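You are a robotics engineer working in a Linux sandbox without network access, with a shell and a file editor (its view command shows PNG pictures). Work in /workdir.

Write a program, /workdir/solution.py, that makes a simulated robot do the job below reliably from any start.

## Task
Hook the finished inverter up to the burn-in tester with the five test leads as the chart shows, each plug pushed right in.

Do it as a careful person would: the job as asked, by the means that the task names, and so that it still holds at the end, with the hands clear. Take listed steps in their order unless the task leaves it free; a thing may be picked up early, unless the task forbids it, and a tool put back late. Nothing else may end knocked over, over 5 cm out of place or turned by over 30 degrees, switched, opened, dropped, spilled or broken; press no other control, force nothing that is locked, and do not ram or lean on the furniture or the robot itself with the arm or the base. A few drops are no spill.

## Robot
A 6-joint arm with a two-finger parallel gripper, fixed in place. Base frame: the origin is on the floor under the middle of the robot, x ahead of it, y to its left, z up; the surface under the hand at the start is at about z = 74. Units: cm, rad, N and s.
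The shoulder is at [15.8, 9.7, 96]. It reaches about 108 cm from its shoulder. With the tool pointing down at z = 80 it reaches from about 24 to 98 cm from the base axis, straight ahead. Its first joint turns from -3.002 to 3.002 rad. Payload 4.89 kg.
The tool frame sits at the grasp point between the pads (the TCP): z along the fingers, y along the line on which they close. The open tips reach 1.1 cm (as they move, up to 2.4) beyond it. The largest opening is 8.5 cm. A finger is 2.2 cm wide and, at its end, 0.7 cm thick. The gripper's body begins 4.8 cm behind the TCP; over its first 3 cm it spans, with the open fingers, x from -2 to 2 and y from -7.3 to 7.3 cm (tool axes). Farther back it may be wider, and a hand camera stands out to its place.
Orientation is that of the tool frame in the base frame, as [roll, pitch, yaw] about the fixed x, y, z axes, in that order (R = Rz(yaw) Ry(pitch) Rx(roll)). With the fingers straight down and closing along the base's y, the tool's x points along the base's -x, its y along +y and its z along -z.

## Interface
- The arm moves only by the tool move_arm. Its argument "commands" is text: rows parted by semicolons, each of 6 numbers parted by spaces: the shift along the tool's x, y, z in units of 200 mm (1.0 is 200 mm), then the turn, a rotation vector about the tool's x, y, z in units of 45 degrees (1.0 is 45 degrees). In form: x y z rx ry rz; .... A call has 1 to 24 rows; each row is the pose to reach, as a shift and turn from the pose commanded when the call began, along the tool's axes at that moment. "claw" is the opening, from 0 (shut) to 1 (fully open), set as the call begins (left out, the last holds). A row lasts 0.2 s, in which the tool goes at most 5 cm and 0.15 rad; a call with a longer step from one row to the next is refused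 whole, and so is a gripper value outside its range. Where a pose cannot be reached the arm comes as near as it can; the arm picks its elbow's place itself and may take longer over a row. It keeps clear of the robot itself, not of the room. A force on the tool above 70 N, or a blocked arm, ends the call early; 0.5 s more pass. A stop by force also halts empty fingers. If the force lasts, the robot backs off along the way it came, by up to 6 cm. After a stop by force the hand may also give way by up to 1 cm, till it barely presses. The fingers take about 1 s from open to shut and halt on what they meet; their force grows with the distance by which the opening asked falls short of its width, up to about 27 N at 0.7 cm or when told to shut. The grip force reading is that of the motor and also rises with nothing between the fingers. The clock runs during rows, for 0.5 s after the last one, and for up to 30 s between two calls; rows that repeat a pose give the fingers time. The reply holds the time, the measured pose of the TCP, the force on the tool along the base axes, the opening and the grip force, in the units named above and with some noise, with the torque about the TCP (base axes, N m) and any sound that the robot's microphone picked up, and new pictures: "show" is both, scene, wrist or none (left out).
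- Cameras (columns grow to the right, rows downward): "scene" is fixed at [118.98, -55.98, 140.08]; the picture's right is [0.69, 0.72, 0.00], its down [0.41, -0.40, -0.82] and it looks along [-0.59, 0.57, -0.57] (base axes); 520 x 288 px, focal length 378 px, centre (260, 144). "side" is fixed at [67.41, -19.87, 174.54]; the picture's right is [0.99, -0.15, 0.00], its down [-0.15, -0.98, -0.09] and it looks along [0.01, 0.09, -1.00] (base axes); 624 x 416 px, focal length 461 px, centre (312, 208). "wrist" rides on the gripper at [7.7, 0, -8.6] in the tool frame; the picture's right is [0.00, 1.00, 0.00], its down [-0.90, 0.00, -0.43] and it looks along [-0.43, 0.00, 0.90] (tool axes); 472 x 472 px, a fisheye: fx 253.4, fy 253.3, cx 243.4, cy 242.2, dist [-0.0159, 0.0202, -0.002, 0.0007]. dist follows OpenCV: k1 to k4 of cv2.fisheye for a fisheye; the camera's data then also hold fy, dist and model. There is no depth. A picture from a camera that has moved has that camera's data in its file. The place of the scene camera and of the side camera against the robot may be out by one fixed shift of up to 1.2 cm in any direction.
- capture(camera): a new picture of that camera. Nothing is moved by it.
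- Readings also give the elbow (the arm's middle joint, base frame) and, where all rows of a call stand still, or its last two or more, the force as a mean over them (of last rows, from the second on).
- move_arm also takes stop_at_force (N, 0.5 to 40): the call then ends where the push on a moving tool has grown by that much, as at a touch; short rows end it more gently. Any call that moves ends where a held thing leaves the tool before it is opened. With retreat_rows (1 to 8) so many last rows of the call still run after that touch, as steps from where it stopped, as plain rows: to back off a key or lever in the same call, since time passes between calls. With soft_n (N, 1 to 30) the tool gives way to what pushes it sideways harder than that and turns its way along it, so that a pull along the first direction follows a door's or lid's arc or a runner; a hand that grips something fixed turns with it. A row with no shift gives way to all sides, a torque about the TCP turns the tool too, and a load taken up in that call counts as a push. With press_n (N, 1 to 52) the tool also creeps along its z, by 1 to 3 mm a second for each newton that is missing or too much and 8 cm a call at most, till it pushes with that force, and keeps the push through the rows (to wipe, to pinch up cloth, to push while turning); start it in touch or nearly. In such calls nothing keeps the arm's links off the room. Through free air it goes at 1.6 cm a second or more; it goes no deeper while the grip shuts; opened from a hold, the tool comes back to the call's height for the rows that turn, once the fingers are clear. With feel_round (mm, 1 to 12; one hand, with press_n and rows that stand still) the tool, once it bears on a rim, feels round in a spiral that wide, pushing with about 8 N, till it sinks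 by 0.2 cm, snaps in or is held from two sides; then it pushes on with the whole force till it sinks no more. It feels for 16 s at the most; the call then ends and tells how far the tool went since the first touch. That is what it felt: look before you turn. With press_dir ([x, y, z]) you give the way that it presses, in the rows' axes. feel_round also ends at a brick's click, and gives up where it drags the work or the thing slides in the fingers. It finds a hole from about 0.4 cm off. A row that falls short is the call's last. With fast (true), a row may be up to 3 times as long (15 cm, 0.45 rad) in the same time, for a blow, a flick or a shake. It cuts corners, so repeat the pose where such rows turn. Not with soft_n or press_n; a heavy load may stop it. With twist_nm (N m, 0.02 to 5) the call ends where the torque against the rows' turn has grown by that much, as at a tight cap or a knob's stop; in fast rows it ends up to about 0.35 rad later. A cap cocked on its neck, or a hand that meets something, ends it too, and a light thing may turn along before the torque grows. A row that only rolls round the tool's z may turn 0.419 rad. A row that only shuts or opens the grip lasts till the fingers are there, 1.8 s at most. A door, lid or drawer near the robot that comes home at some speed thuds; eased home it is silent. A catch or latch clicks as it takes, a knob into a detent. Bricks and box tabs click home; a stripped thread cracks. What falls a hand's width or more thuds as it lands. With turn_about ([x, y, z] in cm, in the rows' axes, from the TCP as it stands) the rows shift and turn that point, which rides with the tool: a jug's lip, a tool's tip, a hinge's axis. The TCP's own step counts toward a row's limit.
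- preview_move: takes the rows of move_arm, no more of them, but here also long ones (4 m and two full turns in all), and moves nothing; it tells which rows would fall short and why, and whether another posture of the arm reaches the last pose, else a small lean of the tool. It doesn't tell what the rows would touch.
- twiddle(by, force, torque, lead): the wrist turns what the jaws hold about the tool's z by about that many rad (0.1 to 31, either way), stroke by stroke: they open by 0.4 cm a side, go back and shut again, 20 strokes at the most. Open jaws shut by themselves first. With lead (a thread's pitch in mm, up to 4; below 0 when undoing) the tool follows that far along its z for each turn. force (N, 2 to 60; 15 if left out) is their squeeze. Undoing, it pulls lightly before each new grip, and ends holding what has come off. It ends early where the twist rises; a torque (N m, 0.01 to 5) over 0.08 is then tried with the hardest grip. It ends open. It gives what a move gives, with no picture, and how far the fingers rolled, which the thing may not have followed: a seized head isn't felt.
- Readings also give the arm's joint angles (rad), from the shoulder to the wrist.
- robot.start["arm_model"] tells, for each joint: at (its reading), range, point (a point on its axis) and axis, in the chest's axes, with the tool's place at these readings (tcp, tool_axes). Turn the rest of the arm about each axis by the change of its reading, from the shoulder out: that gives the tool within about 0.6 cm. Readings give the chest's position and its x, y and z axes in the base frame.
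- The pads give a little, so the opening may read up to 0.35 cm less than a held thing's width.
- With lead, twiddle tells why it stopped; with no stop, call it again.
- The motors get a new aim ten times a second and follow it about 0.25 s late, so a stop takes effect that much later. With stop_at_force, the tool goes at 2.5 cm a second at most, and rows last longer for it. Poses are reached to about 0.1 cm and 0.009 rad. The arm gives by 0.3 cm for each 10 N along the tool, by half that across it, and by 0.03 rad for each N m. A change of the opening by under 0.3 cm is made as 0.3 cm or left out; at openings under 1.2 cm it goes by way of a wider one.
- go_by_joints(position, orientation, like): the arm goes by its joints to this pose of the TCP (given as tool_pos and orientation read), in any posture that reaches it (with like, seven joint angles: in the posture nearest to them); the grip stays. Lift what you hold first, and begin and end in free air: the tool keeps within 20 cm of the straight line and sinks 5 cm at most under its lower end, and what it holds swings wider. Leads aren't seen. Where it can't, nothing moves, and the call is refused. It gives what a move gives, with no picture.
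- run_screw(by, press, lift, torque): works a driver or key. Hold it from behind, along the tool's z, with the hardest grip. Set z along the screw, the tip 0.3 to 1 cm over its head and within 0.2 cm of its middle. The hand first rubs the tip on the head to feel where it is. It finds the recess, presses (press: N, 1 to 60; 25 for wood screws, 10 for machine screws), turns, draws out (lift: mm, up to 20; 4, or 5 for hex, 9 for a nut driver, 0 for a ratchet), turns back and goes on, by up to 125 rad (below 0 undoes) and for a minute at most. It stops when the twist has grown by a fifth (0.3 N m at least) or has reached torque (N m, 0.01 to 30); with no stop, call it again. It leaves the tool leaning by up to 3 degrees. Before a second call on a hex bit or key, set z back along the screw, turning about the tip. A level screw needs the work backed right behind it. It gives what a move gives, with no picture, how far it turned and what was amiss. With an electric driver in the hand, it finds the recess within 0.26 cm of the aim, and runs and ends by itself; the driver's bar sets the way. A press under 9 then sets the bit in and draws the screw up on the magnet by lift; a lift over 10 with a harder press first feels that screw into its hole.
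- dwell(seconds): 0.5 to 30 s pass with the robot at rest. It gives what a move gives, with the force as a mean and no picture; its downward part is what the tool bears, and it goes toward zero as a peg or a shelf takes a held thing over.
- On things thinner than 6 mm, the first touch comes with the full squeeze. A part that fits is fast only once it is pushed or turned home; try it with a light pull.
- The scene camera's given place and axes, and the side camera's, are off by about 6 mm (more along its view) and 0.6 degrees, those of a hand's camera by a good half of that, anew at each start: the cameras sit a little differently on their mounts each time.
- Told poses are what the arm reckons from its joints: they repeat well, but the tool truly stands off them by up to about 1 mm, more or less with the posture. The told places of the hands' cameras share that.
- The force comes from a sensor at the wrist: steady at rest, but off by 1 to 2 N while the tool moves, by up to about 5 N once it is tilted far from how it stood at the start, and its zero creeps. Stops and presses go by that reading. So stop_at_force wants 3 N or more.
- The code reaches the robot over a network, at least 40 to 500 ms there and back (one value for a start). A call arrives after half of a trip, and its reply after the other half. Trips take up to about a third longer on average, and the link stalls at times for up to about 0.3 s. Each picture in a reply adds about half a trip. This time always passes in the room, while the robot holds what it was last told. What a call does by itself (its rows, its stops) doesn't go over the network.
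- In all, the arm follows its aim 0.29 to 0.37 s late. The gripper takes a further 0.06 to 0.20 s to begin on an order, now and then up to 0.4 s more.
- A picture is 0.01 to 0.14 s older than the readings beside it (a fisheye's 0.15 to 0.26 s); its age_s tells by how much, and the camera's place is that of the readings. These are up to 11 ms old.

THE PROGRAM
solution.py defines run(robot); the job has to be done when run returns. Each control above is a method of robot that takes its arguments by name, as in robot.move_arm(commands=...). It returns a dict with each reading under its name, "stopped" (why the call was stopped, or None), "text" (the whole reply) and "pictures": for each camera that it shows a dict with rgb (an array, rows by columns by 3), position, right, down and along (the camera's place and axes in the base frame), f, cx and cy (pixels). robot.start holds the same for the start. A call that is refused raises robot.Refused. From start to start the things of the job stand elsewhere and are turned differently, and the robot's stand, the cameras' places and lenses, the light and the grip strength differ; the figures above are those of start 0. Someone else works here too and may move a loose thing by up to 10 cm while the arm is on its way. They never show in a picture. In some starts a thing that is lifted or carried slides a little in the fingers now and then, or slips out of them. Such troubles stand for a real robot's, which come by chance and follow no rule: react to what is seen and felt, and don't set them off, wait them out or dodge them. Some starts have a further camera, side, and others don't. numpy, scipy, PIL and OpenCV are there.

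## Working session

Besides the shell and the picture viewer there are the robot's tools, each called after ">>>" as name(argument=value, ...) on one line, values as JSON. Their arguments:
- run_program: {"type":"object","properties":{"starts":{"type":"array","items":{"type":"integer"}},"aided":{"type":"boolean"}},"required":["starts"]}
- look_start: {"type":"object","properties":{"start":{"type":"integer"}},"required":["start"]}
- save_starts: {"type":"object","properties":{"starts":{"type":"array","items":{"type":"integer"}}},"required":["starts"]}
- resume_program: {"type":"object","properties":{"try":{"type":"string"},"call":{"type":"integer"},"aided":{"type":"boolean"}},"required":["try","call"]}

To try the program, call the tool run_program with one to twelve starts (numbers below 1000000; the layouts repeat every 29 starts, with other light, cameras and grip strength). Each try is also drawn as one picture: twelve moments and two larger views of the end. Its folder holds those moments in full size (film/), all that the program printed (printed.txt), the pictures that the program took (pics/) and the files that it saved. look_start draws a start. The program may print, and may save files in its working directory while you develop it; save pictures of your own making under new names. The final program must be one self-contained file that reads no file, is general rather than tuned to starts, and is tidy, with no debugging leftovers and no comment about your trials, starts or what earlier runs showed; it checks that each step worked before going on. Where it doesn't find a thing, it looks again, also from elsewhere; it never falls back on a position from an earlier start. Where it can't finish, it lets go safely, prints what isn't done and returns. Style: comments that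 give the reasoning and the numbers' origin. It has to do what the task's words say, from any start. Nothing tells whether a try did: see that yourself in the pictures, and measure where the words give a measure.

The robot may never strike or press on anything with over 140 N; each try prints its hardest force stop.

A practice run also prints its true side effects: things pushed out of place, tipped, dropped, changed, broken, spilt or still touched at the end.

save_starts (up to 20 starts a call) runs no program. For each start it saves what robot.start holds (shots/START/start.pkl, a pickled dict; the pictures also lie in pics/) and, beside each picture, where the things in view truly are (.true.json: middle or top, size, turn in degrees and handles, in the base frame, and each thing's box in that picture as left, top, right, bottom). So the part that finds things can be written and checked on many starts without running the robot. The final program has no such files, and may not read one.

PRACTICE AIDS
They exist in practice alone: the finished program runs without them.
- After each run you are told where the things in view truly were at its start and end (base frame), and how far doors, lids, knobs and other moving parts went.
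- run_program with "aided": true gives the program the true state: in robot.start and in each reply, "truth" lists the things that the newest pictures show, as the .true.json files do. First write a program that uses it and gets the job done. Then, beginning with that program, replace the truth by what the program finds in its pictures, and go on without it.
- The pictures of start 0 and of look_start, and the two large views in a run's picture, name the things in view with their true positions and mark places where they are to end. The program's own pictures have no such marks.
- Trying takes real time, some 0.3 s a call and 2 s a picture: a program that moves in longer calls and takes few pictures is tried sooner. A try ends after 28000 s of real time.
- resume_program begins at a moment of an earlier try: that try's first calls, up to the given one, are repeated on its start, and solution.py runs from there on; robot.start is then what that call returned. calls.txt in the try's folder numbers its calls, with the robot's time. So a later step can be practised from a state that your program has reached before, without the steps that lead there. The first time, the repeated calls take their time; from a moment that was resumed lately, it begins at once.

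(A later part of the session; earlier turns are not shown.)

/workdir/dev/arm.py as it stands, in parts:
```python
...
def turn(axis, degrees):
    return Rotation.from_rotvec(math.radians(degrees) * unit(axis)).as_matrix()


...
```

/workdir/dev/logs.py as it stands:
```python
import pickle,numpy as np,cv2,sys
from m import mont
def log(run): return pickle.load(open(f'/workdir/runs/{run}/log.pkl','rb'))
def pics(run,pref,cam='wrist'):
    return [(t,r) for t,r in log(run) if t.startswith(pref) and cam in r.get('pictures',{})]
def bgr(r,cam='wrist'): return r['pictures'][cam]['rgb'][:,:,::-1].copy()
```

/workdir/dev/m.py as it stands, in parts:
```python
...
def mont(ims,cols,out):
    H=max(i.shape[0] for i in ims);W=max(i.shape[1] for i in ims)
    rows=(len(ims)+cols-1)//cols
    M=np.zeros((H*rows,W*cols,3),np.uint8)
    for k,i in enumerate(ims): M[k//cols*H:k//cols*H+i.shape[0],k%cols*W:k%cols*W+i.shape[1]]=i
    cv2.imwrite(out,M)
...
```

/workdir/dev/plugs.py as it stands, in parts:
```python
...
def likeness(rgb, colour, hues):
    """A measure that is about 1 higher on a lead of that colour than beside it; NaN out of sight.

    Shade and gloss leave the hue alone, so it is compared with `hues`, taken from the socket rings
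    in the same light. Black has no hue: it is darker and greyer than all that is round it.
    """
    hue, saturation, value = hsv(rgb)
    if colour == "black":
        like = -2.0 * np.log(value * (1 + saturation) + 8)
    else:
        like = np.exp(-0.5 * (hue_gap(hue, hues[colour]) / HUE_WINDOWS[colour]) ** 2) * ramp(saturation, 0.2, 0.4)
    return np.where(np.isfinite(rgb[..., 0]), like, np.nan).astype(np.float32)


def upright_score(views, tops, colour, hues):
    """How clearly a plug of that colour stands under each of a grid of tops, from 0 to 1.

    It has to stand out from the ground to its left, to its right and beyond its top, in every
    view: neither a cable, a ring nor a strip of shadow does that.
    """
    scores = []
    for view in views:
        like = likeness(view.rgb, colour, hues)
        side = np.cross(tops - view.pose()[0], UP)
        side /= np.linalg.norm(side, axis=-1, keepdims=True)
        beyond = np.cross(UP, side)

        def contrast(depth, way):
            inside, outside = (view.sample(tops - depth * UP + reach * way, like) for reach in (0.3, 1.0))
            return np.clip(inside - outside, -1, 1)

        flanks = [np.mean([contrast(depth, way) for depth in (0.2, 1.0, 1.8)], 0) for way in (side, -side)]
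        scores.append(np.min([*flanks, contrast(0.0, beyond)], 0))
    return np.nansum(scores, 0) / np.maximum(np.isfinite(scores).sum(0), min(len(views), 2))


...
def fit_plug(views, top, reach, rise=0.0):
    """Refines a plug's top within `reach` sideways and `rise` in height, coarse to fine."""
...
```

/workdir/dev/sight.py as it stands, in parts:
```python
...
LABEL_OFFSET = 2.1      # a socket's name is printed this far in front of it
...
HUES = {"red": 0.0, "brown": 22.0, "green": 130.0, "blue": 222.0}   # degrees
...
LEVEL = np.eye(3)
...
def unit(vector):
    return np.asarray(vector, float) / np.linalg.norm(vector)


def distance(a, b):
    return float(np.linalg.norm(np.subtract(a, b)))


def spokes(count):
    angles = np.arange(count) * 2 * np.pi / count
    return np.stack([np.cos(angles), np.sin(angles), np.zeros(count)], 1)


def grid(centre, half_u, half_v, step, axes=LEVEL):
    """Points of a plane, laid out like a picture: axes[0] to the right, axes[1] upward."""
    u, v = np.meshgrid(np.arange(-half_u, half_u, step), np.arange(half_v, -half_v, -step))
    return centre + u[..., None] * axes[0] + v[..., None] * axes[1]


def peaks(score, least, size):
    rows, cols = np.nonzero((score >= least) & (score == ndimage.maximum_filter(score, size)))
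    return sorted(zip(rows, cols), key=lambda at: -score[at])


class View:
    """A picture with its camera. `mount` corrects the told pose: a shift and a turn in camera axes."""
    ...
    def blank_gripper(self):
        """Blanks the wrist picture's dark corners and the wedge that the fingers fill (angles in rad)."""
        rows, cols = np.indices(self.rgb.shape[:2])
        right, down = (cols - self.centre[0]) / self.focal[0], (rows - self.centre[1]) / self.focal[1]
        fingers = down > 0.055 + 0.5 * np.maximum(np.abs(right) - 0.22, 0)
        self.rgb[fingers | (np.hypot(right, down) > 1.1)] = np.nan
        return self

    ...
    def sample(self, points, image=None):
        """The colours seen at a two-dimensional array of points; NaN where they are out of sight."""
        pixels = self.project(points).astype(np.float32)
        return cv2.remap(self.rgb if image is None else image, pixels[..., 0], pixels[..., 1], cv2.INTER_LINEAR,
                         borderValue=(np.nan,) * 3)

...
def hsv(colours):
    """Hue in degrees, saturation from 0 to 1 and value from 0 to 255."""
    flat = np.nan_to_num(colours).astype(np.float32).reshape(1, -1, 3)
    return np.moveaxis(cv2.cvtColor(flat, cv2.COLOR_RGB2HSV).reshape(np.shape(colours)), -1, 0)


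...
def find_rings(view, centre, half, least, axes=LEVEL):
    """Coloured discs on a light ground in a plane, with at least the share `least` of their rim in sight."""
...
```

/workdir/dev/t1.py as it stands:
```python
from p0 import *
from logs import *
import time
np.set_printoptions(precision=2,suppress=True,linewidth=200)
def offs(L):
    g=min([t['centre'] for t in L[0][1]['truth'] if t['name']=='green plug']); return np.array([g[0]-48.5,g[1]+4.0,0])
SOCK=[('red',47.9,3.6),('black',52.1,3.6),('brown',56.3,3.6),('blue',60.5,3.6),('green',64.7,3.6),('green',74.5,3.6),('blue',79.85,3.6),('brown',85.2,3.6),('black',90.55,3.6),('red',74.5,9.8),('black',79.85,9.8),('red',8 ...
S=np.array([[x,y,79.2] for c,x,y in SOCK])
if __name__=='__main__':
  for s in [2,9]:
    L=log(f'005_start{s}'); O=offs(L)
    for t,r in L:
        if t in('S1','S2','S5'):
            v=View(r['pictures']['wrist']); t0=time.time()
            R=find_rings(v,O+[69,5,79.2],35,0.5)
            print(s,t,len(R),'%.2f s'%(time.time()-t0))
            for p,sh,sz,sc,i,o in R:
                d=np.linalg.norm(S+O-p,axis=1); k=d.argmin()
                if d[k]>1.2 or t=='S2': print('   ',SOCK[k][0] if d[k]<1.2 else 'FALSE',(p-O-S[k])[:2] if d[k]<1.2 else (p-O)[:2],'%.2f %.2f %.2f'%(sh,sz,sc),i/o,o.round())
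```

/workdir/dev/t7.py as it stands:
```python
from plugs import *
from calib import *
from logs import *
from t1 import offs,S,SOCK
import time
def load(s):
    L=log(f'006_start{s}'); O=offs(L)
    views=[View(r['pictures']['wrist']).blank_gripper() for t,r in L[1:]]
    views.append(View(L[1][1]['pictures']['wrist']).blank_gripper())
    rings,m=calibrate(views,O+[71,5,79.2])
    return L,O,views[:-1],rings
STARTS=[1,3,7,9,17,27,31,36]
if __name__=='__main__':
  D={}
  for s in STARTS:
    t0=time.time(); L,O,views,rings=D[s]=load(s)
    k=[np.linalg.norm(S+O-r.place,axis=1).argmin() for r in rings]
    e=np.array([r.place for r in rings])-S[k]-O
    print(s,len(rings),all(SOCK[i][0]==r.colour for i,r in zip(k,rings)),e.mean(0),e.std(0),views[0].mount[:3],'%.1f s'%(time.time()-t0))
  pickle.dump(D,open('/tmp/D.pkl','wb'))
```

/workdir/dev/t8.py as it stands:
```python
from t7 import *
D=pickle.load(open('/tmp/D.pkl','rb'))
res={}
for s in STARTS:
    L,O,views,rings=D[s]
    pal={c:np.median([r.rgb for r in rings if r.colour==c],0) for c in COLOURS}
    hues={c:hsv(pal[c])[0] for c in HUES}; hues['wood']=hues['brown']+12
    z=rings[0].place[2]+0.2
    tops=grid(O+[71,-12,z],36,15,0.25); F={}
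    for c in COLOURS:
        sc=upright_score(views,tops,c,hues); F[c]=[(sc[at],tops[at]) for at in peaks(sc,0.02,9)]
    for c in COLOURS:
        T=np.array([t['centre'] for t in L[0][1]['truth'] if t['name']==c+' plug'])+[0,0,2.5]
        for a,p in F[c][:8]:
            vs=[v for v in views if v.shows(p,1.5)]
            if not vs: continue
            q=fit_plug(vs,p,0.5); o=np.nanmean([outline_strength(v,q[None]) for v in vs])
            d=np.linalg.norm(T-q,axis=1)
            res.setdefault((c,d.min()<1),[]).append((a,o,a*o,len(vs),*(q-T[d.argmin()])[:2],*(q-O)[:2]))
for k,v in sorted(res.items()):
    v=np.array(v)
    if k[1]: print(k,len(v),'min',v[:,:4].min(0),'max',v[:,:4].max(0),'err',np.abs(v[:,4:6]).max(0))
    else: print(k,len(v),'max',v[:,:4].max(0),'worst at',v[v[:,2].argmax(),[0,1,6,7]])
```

```bash
cd /workdir/dev; python3 - <<'E'
s=open('plugs.py').read()
s=s.replace("like = -2.0 * np.log(value * (1 + saturation) + 8)","like = -2.0 * np.log(np.minimum(value * (1 + 2 * saturation), 1.5 * np.median(value[value > 0])) + 8)")
open('plugs.py','w').write(s)
s=open('t8.py').read()
s=s.replace("            vs=[v","            if c=='black' and min(distance(p,q) for cc in HUES for _,q in F[cc][:2])<1.5: continue\n            vs=[v").replace("peaks(sc,0.02,9)","peaks(sc+1e-4*ndimage.gaussian_filter(sc,1),0.02,9)")
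open('t8.py','w').write(s)
E
python3 t8.py | head -2; sed -i 's/like = -2.0 \* np.log(np.minimum.*/like = -2.0 * np.log(value * (1 + saturation) + 8)/' plugs.py; python3 t8.py | head -2;  sed -i 's/like = -2.0 \* np.log(value.*/like = -1.5 * np.log(value * (1 + saturation) + 8)/' plugs.py; python3 t8.py | head -2; sed -i 's/like = -1.5 \* np.log(value.*/like = -2.0 * np.log(value + 8)/' plugs.py; python3 t8.py | head -2
```

```text
('black', np.False_) 48 max [0.77 8.71 4.83 5.  ] worst at [ 0.55  8.71 51.1   1.99]
('black', np.True_) 16 min [0.69 6.64 4.94 3.  ] max [1.   9.53 9.44 5.  ] err [0.32 0.16]
('black', np.False_) 21 max [0.8  7.69 4.83 4.  ] worst at [ 0.71  6.79 46.77 -1.19]
('black', np.True_) 16 min [0.84 6.39 5.45 3.  ] max [1.   9.53 9.38 5.  ] err [0.57 0.29]
('black', np.False_) 23 max [0.67 8.71 4.64 4.  ] worst at [ 0.53  8.71 51.1   1.99]
('black', np.True_) 16 min [0.66 6.39 4.51 3.  ] max [0.98 9.34 8.95 5.  ] err [0.57 0.29]
('black', np.False_) 7 max [0.72 6.79 4.81 3.  ] worst at [ 0.71  6.79 46.77 -1.19]
('black', np.True_) 16 min [0.87 6.64 6.18 3.  ] max [1.   9.53 9.34 5.  ] err [0.88 0.31]
```

```bash
cd /workdir/dev; python3 - <<'E'
s=open('plugs.py').read()
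s=s.replace("scores.append(np.min([*flanks, contrast(0.0, beyond)], 0))","rim = [contrast(0.0, way) for way in (beyond, (beyond + side) * 0.71, (beyond - side) * 0.71)]\n        scores.append(np.min(flanks + rim, 0))")
s=s.replace("return np.clip(inside - outside, -1, 1)","return np.tanh(1.5 * (inside - outside))")
open('plugs.py','w').write(s)
s=open('t8.py').read()
s=s.replace("sc+1e-4*ndimage.gaussian_filter(sc,1)","sc").replace("sc=upright_score(views,tops,c,hues)","sc=ndimage.gaussian_filter(upright_score(views,tops,c,hues),0.7)")
open('t8.py','w').write(s)
E
python3 t8.py ; sed -i 's/like = -2.0 \* np.log(value.*/like = -1.5 * np.log(value + 8)/' plugs.py; python3 t8.py | head -2
```

```text
('black', np.False_) 13 max [0.45 6.79 2.84 4.  ] worst at [ 0.42  6.79 46.77 -1.19]
('black', np.True_) 16 min [0.67 6.64 5.04 3.  ] max [0.78 9.53 7.23 5.  ] err [0.32 0.16]
('blue', np.False_) 3 max [0.04 7.48 0.16 4.  ] worst at [ 0.02  7.48 60.84  3.27]
('blue', np.True_) 16 min [0.47 6.27 3.25 3.  ] max [0.67 8.96 5.81 4.  ] err [0.23 0.19]
('brown', np.False_) 7 max [0.05 5.54 0.23 3.  ] worst at [ 0.05  4.55 46.46 -5.44]
('brown', np.True_) 16 min [0.41 4.9  2.35 3.  ] max [0.61 7.73 4.35 5.  ] err [0.26 0.2 ]
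('green', np.False_) 2 max [0.03 6.9  0.22 4.  ] worst at [ 0.03  6.9  65.03  3.23]
('green', np.True_) 16 min [0.37 5.54 2.55 3.  ] max [0.64 8.09 4.6  4.  ] err [0.19 0.17]
('red', np.False_) 23 max [0.1  7.73 0.5  5.  ] worst at [ 0.1   5.03 48.27 -9.44]
('red', np.True_) 16 min [0.57 5.74 3.62 2.  ] max [0.74 8.75 6.19 3.  ] err [0.16 0.25]
('black', np.False_) 14 max [0.37 7.69 2.42 4.  ] worst at [ 0.36  6.79 46.77 -1.19]
('black', np.True_) 16 min [0.59 6.39 3.95 3.  ] max [0.68 9.53 6.4  5.  ] err [0.88 0.31]
```

```bash
cd /workdir/dev; sed -i 's/like = -1.5 \* np.log(value.*/like = -2.0 * np.log(value + 8)/' plugs.py; cat > t10.py <<'E'
from t7 import *
M=pickle.load(open('mounts.pkl','rb'))
rng=np.random.default_rng(0)
res={}
for s in [2,4,9,14,23,26]:
    L=log(f'005_start{s}'); O=offs(L)
    views=[View(r['pictures']['wrist'],M[s]).blank_gripper() for t,r in L if t in('S1','S2','S3','S4','S5')]
    R=[r for v in views for r in find_rings(v,O+[69,5,79.2],28,0.85)]
    hues={c:hsv(np.median([r.rgb for r in R if r.colour==c],0))[0] for c in HUES}
    dz={2:.02,4:.19,9:.09,14:.01,23:.2,26:.05}[s]
    for t,r in L:
        if t.startswith('pre'):
            c,e=t.split()[1:]
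            T=sorted([x for x in r['truth'] if x['name']==c+' plug'],key=lambda x:distance(x['centre'],r['tool_pos']))[0]
            top=np.array(T['centre'])+[0,0,2.5+dz]
            v=View(r['pictures']['wrist'],M[s]).blank_gripper()
            tops=grid(top+np.r_[rng.normal(0,.2,2),0],1.5,1.5,0.1)
            sc=ndimage.gaussian_filter(upright_score([v],tops,c,hues),1.75); at=np.unravel_index(sc.argmax(),sc.shape)
            q=fit_plug([v],tops[at],0.4)
            res.setdefault((c,e),[]).append((sc[at],*(tops[at]-top)[:2],*(q-top)[:2],T['tilt']))
for k,v in sorted(res.items()):
    v=np.array(v); print(k,'score min %.2f'%v[:,0].min(),'mean',v[:,1:5].mean(0),'maxabs',np.abs(v[:,1:5]).max(0),'tilt',v[:,5].max())
E
python3 t10.py
```

```text
('black', 'I') score min 0.61 mean [-1.04 -0.05 -0.62 -0.05] maxabs [1.14 0.13 0.72 0.16] tilt 0.0
('black', 'T') score min 0.82 mean [-0.28 -0.06 -0.2  -0.05] maxabs [1.1  0.09 0.68 0.13] tilt 0.0
('blue', 'I') score min 0.25 mean [-0.1  -0.14  0.08 -0.04] maxabs [0.18 0.28 0.18 0.14] tilt 0.0
('blue', 'T') score min 0.69 mean [-0.06 -0.08 -0.1  -0.05] maxabs [0.25 0.18 0.28 0.14] tilt 0.0
('brown', 'I') score min 0.28 mean [ 0.01 -0.11  0.13 -0.06] maxabs [0.11 0.36 0.22 0.16] tilt 0.0
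('brown', 'T') score min 0.64 mean [-0.17 -0.07 -0.11 -0.05] maxabs [0.23 0.14 0.21 0.1 ] tilt 3.0
('green', 'I') score min 0.11 mean [-0.03 -0.15  0.13 -0.01] maxabs [0.15 0.24 0.21 0.09] tilt 0.0
('green', 'T') score min 0.57 mean [-0.17 -0.05  0.01 -0.04] maxabs [0.29 0.13 0.1  0.16] tilt 0.0
('red', 'I') score min 0.20 mean [-0.03 -0.03  0.07 -0.08] maxabs [0.12 0.29 0.15 0.12] tilt 0.0
('red', 'T') score min 0.72 mean [-0.14 -0.04 -0.03 -0.03] maxabs [0.23 0.13 0.07 0.14] tilt 0.0
```

```bash
cd /workdir/dev; sed -i 's/q=fit_plug(\[v\],tops\[at\],0.4)/q=fit_plug([v],top+np.r_[rng.normal(0,.25,2),0],0.9)/' t10.py; python3 t10.py | cut -c1-110; sed -i 's/q=fit_plug(vs,p,0.5)/q=fit_plug(vs,p,0.9,0.5)/; s/\*(q-O)\[:2\]))/*(q-O)[:2],q[2]-z))/; s/np.abs(v\[:,4:6\]).max(0))/np.abs(v[:,4:6]).max(0),"dz",v[:,8].mean().round(2),v[:,8].std().round(2))/; s/for a,p in F\[c\]\[:8\]/for a,p in F[c][:2]/' t8.py; time python3 t8.py
```

```text
('black', 'I') score min 0.61 mean [-1.02 -0.03  0.01 -0.08] maxabs [1.16 0.14 0.14 0.17] tilt 0.0
('black', 'T') score min 0.81 mean [-0.28 -0.06 -0.11 -0.05] maxabs [1.13 0.15 0.21 0.14] tilt 0.0
('blue', 'I') score min 0.23 mean [-0.09 -0.12  0.08 -0.04] maxabs [0.23 0.27 0.18 0.15] tilt 0.0
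('blue', 'T') score min 0.68 mean [-0.08 -0.05 -0.08 -0.05] maxabs [0.25 0.14 0.3  0.14] tilt 0.0
('brown', 'I') score min 0.29 mean [ 0.02 -0.14  0.13 -0.06] maxabs [0.12 0.36 0.21 0.17] tilt 0.0
('brown', 'T') score min 0.65 mean [-0.17 -0.05 -0.11 -0.05] maxabs [0.23 0.11 0.2  0.11] tilt 3.0
('green', 'I') score min 0.10 mean [-0.02 -0.14  0.13 -0.  ] maxabs [0.13 0.26 0.21 0.09] tilt 0.0
('green', 'T') score min 0.58 mean [-0.18 -0.08  0.01 -0.04] maxabs [0.26 0.2  0.11 0.16] tilt 0.0
('red', 'I') score min 0.19 mean [-0.05 -0.04  0.07 -0.08] maxabs [0.14 0.33 0.15 0.12] tilt 0.0
('red', 'T') score min 0.72 mean [-0.16 -0.03 -0.03 -0.03] maxabs [0.27 0.12 0.06 0.13] tilt 0.0
('black', np.True_) 16 min [0.67 6.8  5.13 3.  ] max [0.78 9.95 7.56 5.  ] err [0.42 0.49] dz -0.29 0.13
('blue', np.True_) 16 min [0.47 6.3  3.26 3.  ] max [0.67 9.19 5.96 4.  ] err [0.51 0.37] dz -0.22 0.15
('brown', np.True_) 16 min [0.41 5.   2.4  3.  ] max [0.61 8.12 4.58 5.  ] err [0.48 0.39] dz -0.3 0.14
('green', np.True_) 16 min [0.37 5.56 2.56 3.  ] max [0.64 8.19 4.9  4.  ] err [0.43 0.25] dz -0.24 0.15
('red', np.True_) 16 min [0.57 5.77 3.68 2.  ] max [0.74 8.79 6.22 3.  ] err [0.38 0.4 ] dz -0.29 0.24
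real	0m18.907s
user	0m16.778s
sys	0m2.328s
```

```bash
cd /workdir/dev; cat > chart.py <<'E'
from sight import *


def lettering(view, centre, half_u, half_v, axes):
    """The line of print in a patch, cut to its outline and scaled to one size; None if there is none."""
    step = half_v / 30
    grey = view.sample(grid(centre, half_u, half_v, step, axes)).mean(-1)
    if not np.isfinite(grey).all():
        return None
    paper = ndimage.grey_closing(grey, 30)      # half the patch's height: wider than any stroke
    ink = 1 - grey / (paper + 1)
    blots, _ = ndimage.label(ink > max(0.45 * np.percentile(ink, 99), 0.05))
    cut = np.r_[0, blots[0], blots[-1], blots[:, 0], blots[:, -1]]      # parts of rings or of other lines
    rows, cols = np.nonzero(~np.isin(blots, cut))
    if len(rows) < 40:
        return None
    text = cv2.resize(ink[rows.min():rows.max() + 1, cols.min():cols.max() + 1], (64, 20), interpolation=cv2.INTER_AREA)
    text = cv2.GaussianBlur(text, (0, 0), 1.5)
    return unit((text - text.mean()).ravel())


def read_chart(view, centre, axes):
    """For each lead's colour, the print at the left and right end of its bar on the chart."""
    dots = find_rings(view, centre, 22, 0.6, axes)
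    entries = {}
    for a, b in itertools.permutations(dots, 2):
        span = (b.place - a.place) @ axes[0]
        if a.colour != b.colour or span < 6:
            continue
        bar = view.sample(np.linspace(a.place, b.place, 20)[None]).min(-1)
        if not (bar < 0.7 * view.sample(a.place + 1.5 * (spokes(8) @ axes)[None]).min(-1).max()).all():
            continue
        along = unit(b.place - a.place)
        frame = np.array([along, np.cross(axes[2], along), axes[2]])
        # The names begin just past the dots and are about two thirds as long as the bar.
        texts = [lettering(view, dot.place + sign * 0.48 * span * along, 0.38 * span, 0.12 * span, frame)
                 for dot, sign in ((a, -1), (b, 1))]
        if all(text is not None for text in texts):
            entries[a.colour] = texts
    return entries
E
cat > t11.py <<'E'
from t7 import *
from chart import *
from arm import turn
D=pickle.load(open('/tmp/D.pkl','rb'))
ims=[]
names=['BAT+','BAT-','L','N','PE','EARTH','LOADN','LOADL','12-','24+','24-','12+']
for s in STARTS:
    L,O,views,rings=D[s]
    rings=sorted(rings,key=lambda r:np.linalg.norm(S+O-r.place,axis=1).argmin())
    C=np.mean([r.place for r in rings],0)
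    cnt=[len(read_chart(views[1],C+[0,b,8],turn([1,0,0],l).T)) for b,l in [(19,54),(15,54),(23,54),(27,54),(19,45),(19,65)]]
    E=read_chart(views[1],C+[0,19,8],turn([1,0,0],54).T)
    lab=[]
    for r in rings:
        v=views[2] if r.place[0]-O[0]>69 else views[3]
        lab.append(lettering(v,r.place+[0,-LABEL_OFFSET,0],2.1,0.85,LEVEL))
    out=[]
    for c,t in E.items():
        for e in (0,1):
            sc=sorted([(float(t[e]@l),n) for l,n,r in zip(lab,names,rings) if r.colour==c and l is not None])[::-1]
            out.append('%s %.2f/%.2f'%(sc[0][1],sc[0][0],sc[1][0] if len(sc)>1 else 0))
    print(s,cnt,sum(l is None for l in lab),*sorted(out))
    if s in (7,27,36):
        row=[x for c in ['red','black','brown','blue','green'] if c in E for x in E[c]]
        ims+=[cv2.resize(np.dstack([cv2.normalize(x.reshape(20,64),None,0,255,cv2.NORM_MINMAX)]*3).astype(np.uint8),(128,40)) if x is not None else np.zeros((40,128,3),np.uint8) for x in row+[None]*(12-len(row))+lab]
mont(ims,12,'/workdir/view/a.png')
E
python3 t11.py
```

```text
1 [5, 5, 5, 5, 5, 5] 0 24+ 0.98/0.75 24- 0.98/0.71 BAT+ 0.97/0.46 BAT- 0.99/0.43 EARTH 0.96/-0.16 L 0.95/0.01 LOADL 0.92/0.08 LOADN 0.94/-0.18 N 0.93/-0.21 PE 0.96/-0.12
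3 [5, 5, 5, 5, 5, 5] 0 24+ 0.97/0.74 24- 0.97/0.74 BAT+ 0.95/0.43 BAT- 0.97/0.37 EARTH 0.93/-0.17 L 0.93/-0.12 LOADL 0.85/0.09 LOADN 0.92/-0.12 N 0.89/-0.13 PE 0.90/-0.09
7 [5, 5, 5, 5, 4, 5] 0 24+ 0.97/0.76 24- 0.97/0.70 BAT+ 0.95/0.43 BAT- 0.96/0.40 EARTH 0.95/-0.19 L 0.94/-0.08 LOADL 0.87/0.08 LOADN 0.93/-0.09 N 0.92/-0.11 PE 0.85/-0.19
9 [5, 5, 5, 5, 4, 5] 0 24+ 0.97/0.75 24- 0.96/0.75 BAT+ 0.95/0.45 BAT- 0.95/0.37 EARTH 0.95/-0.19 L 0.93/-0.13 LOADL 0.86/0.09 LOADN 0.92/-0.19 N 0.90/-0.12 PE 0.87/-0.17
17 [5, 5, 5, 5, 4, 5] 0 24+ 0.97/0.75 24- 0.97/0.76 BAT+ 0.95/0.44 BAT- 0.96/0.38 EARTH 0.95/-0.16 L 0.91/-0.02 LOADL 0.89/0.11 LOADN 0.90/-0.17 N 0.93/-0.19 PE 0.89/-0.13
27 [5, 5, 5, 5, 4, 5] 0 24+ 0.98/0.76 24- 0.97/0.71 BAT+ 0.97/0.47 BAT- 0.97/0.40 EARTH 0.98/-0.16 L 0.95/-0.00 LOADL 0.96/0.02 LOADN 0.95/-0.21 N 0.93/-0.16 PE 0.93/-0.05
31 [5, 5, 5, 5, 4, 5] 0 24+ 0.97/0.74 24- 0.95/0.54 BAT+ 0.97/0.44 BAT- 0.96/0.41 EARTH 0.95/-0.06 L 0.94/0.02 LOADL 0.94/0.08 LOADN 0.90/-0.18 N 0.92/-0.15 PE 0.93/-0.10
36 [5, 5, 5, 5, 3, 5] 0 24+ 0.95/0.72 24- 0.95/0.39 BAT+ 0.95/0.40 BAT- 0.96/0.33 EARTH 0.96/-0.21 L 0.90/-0.06 LOADL 0.85/0.10 LOADN 0.91/-0.21 N 0.88/-0.12 PE 0.87/-0.15
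```

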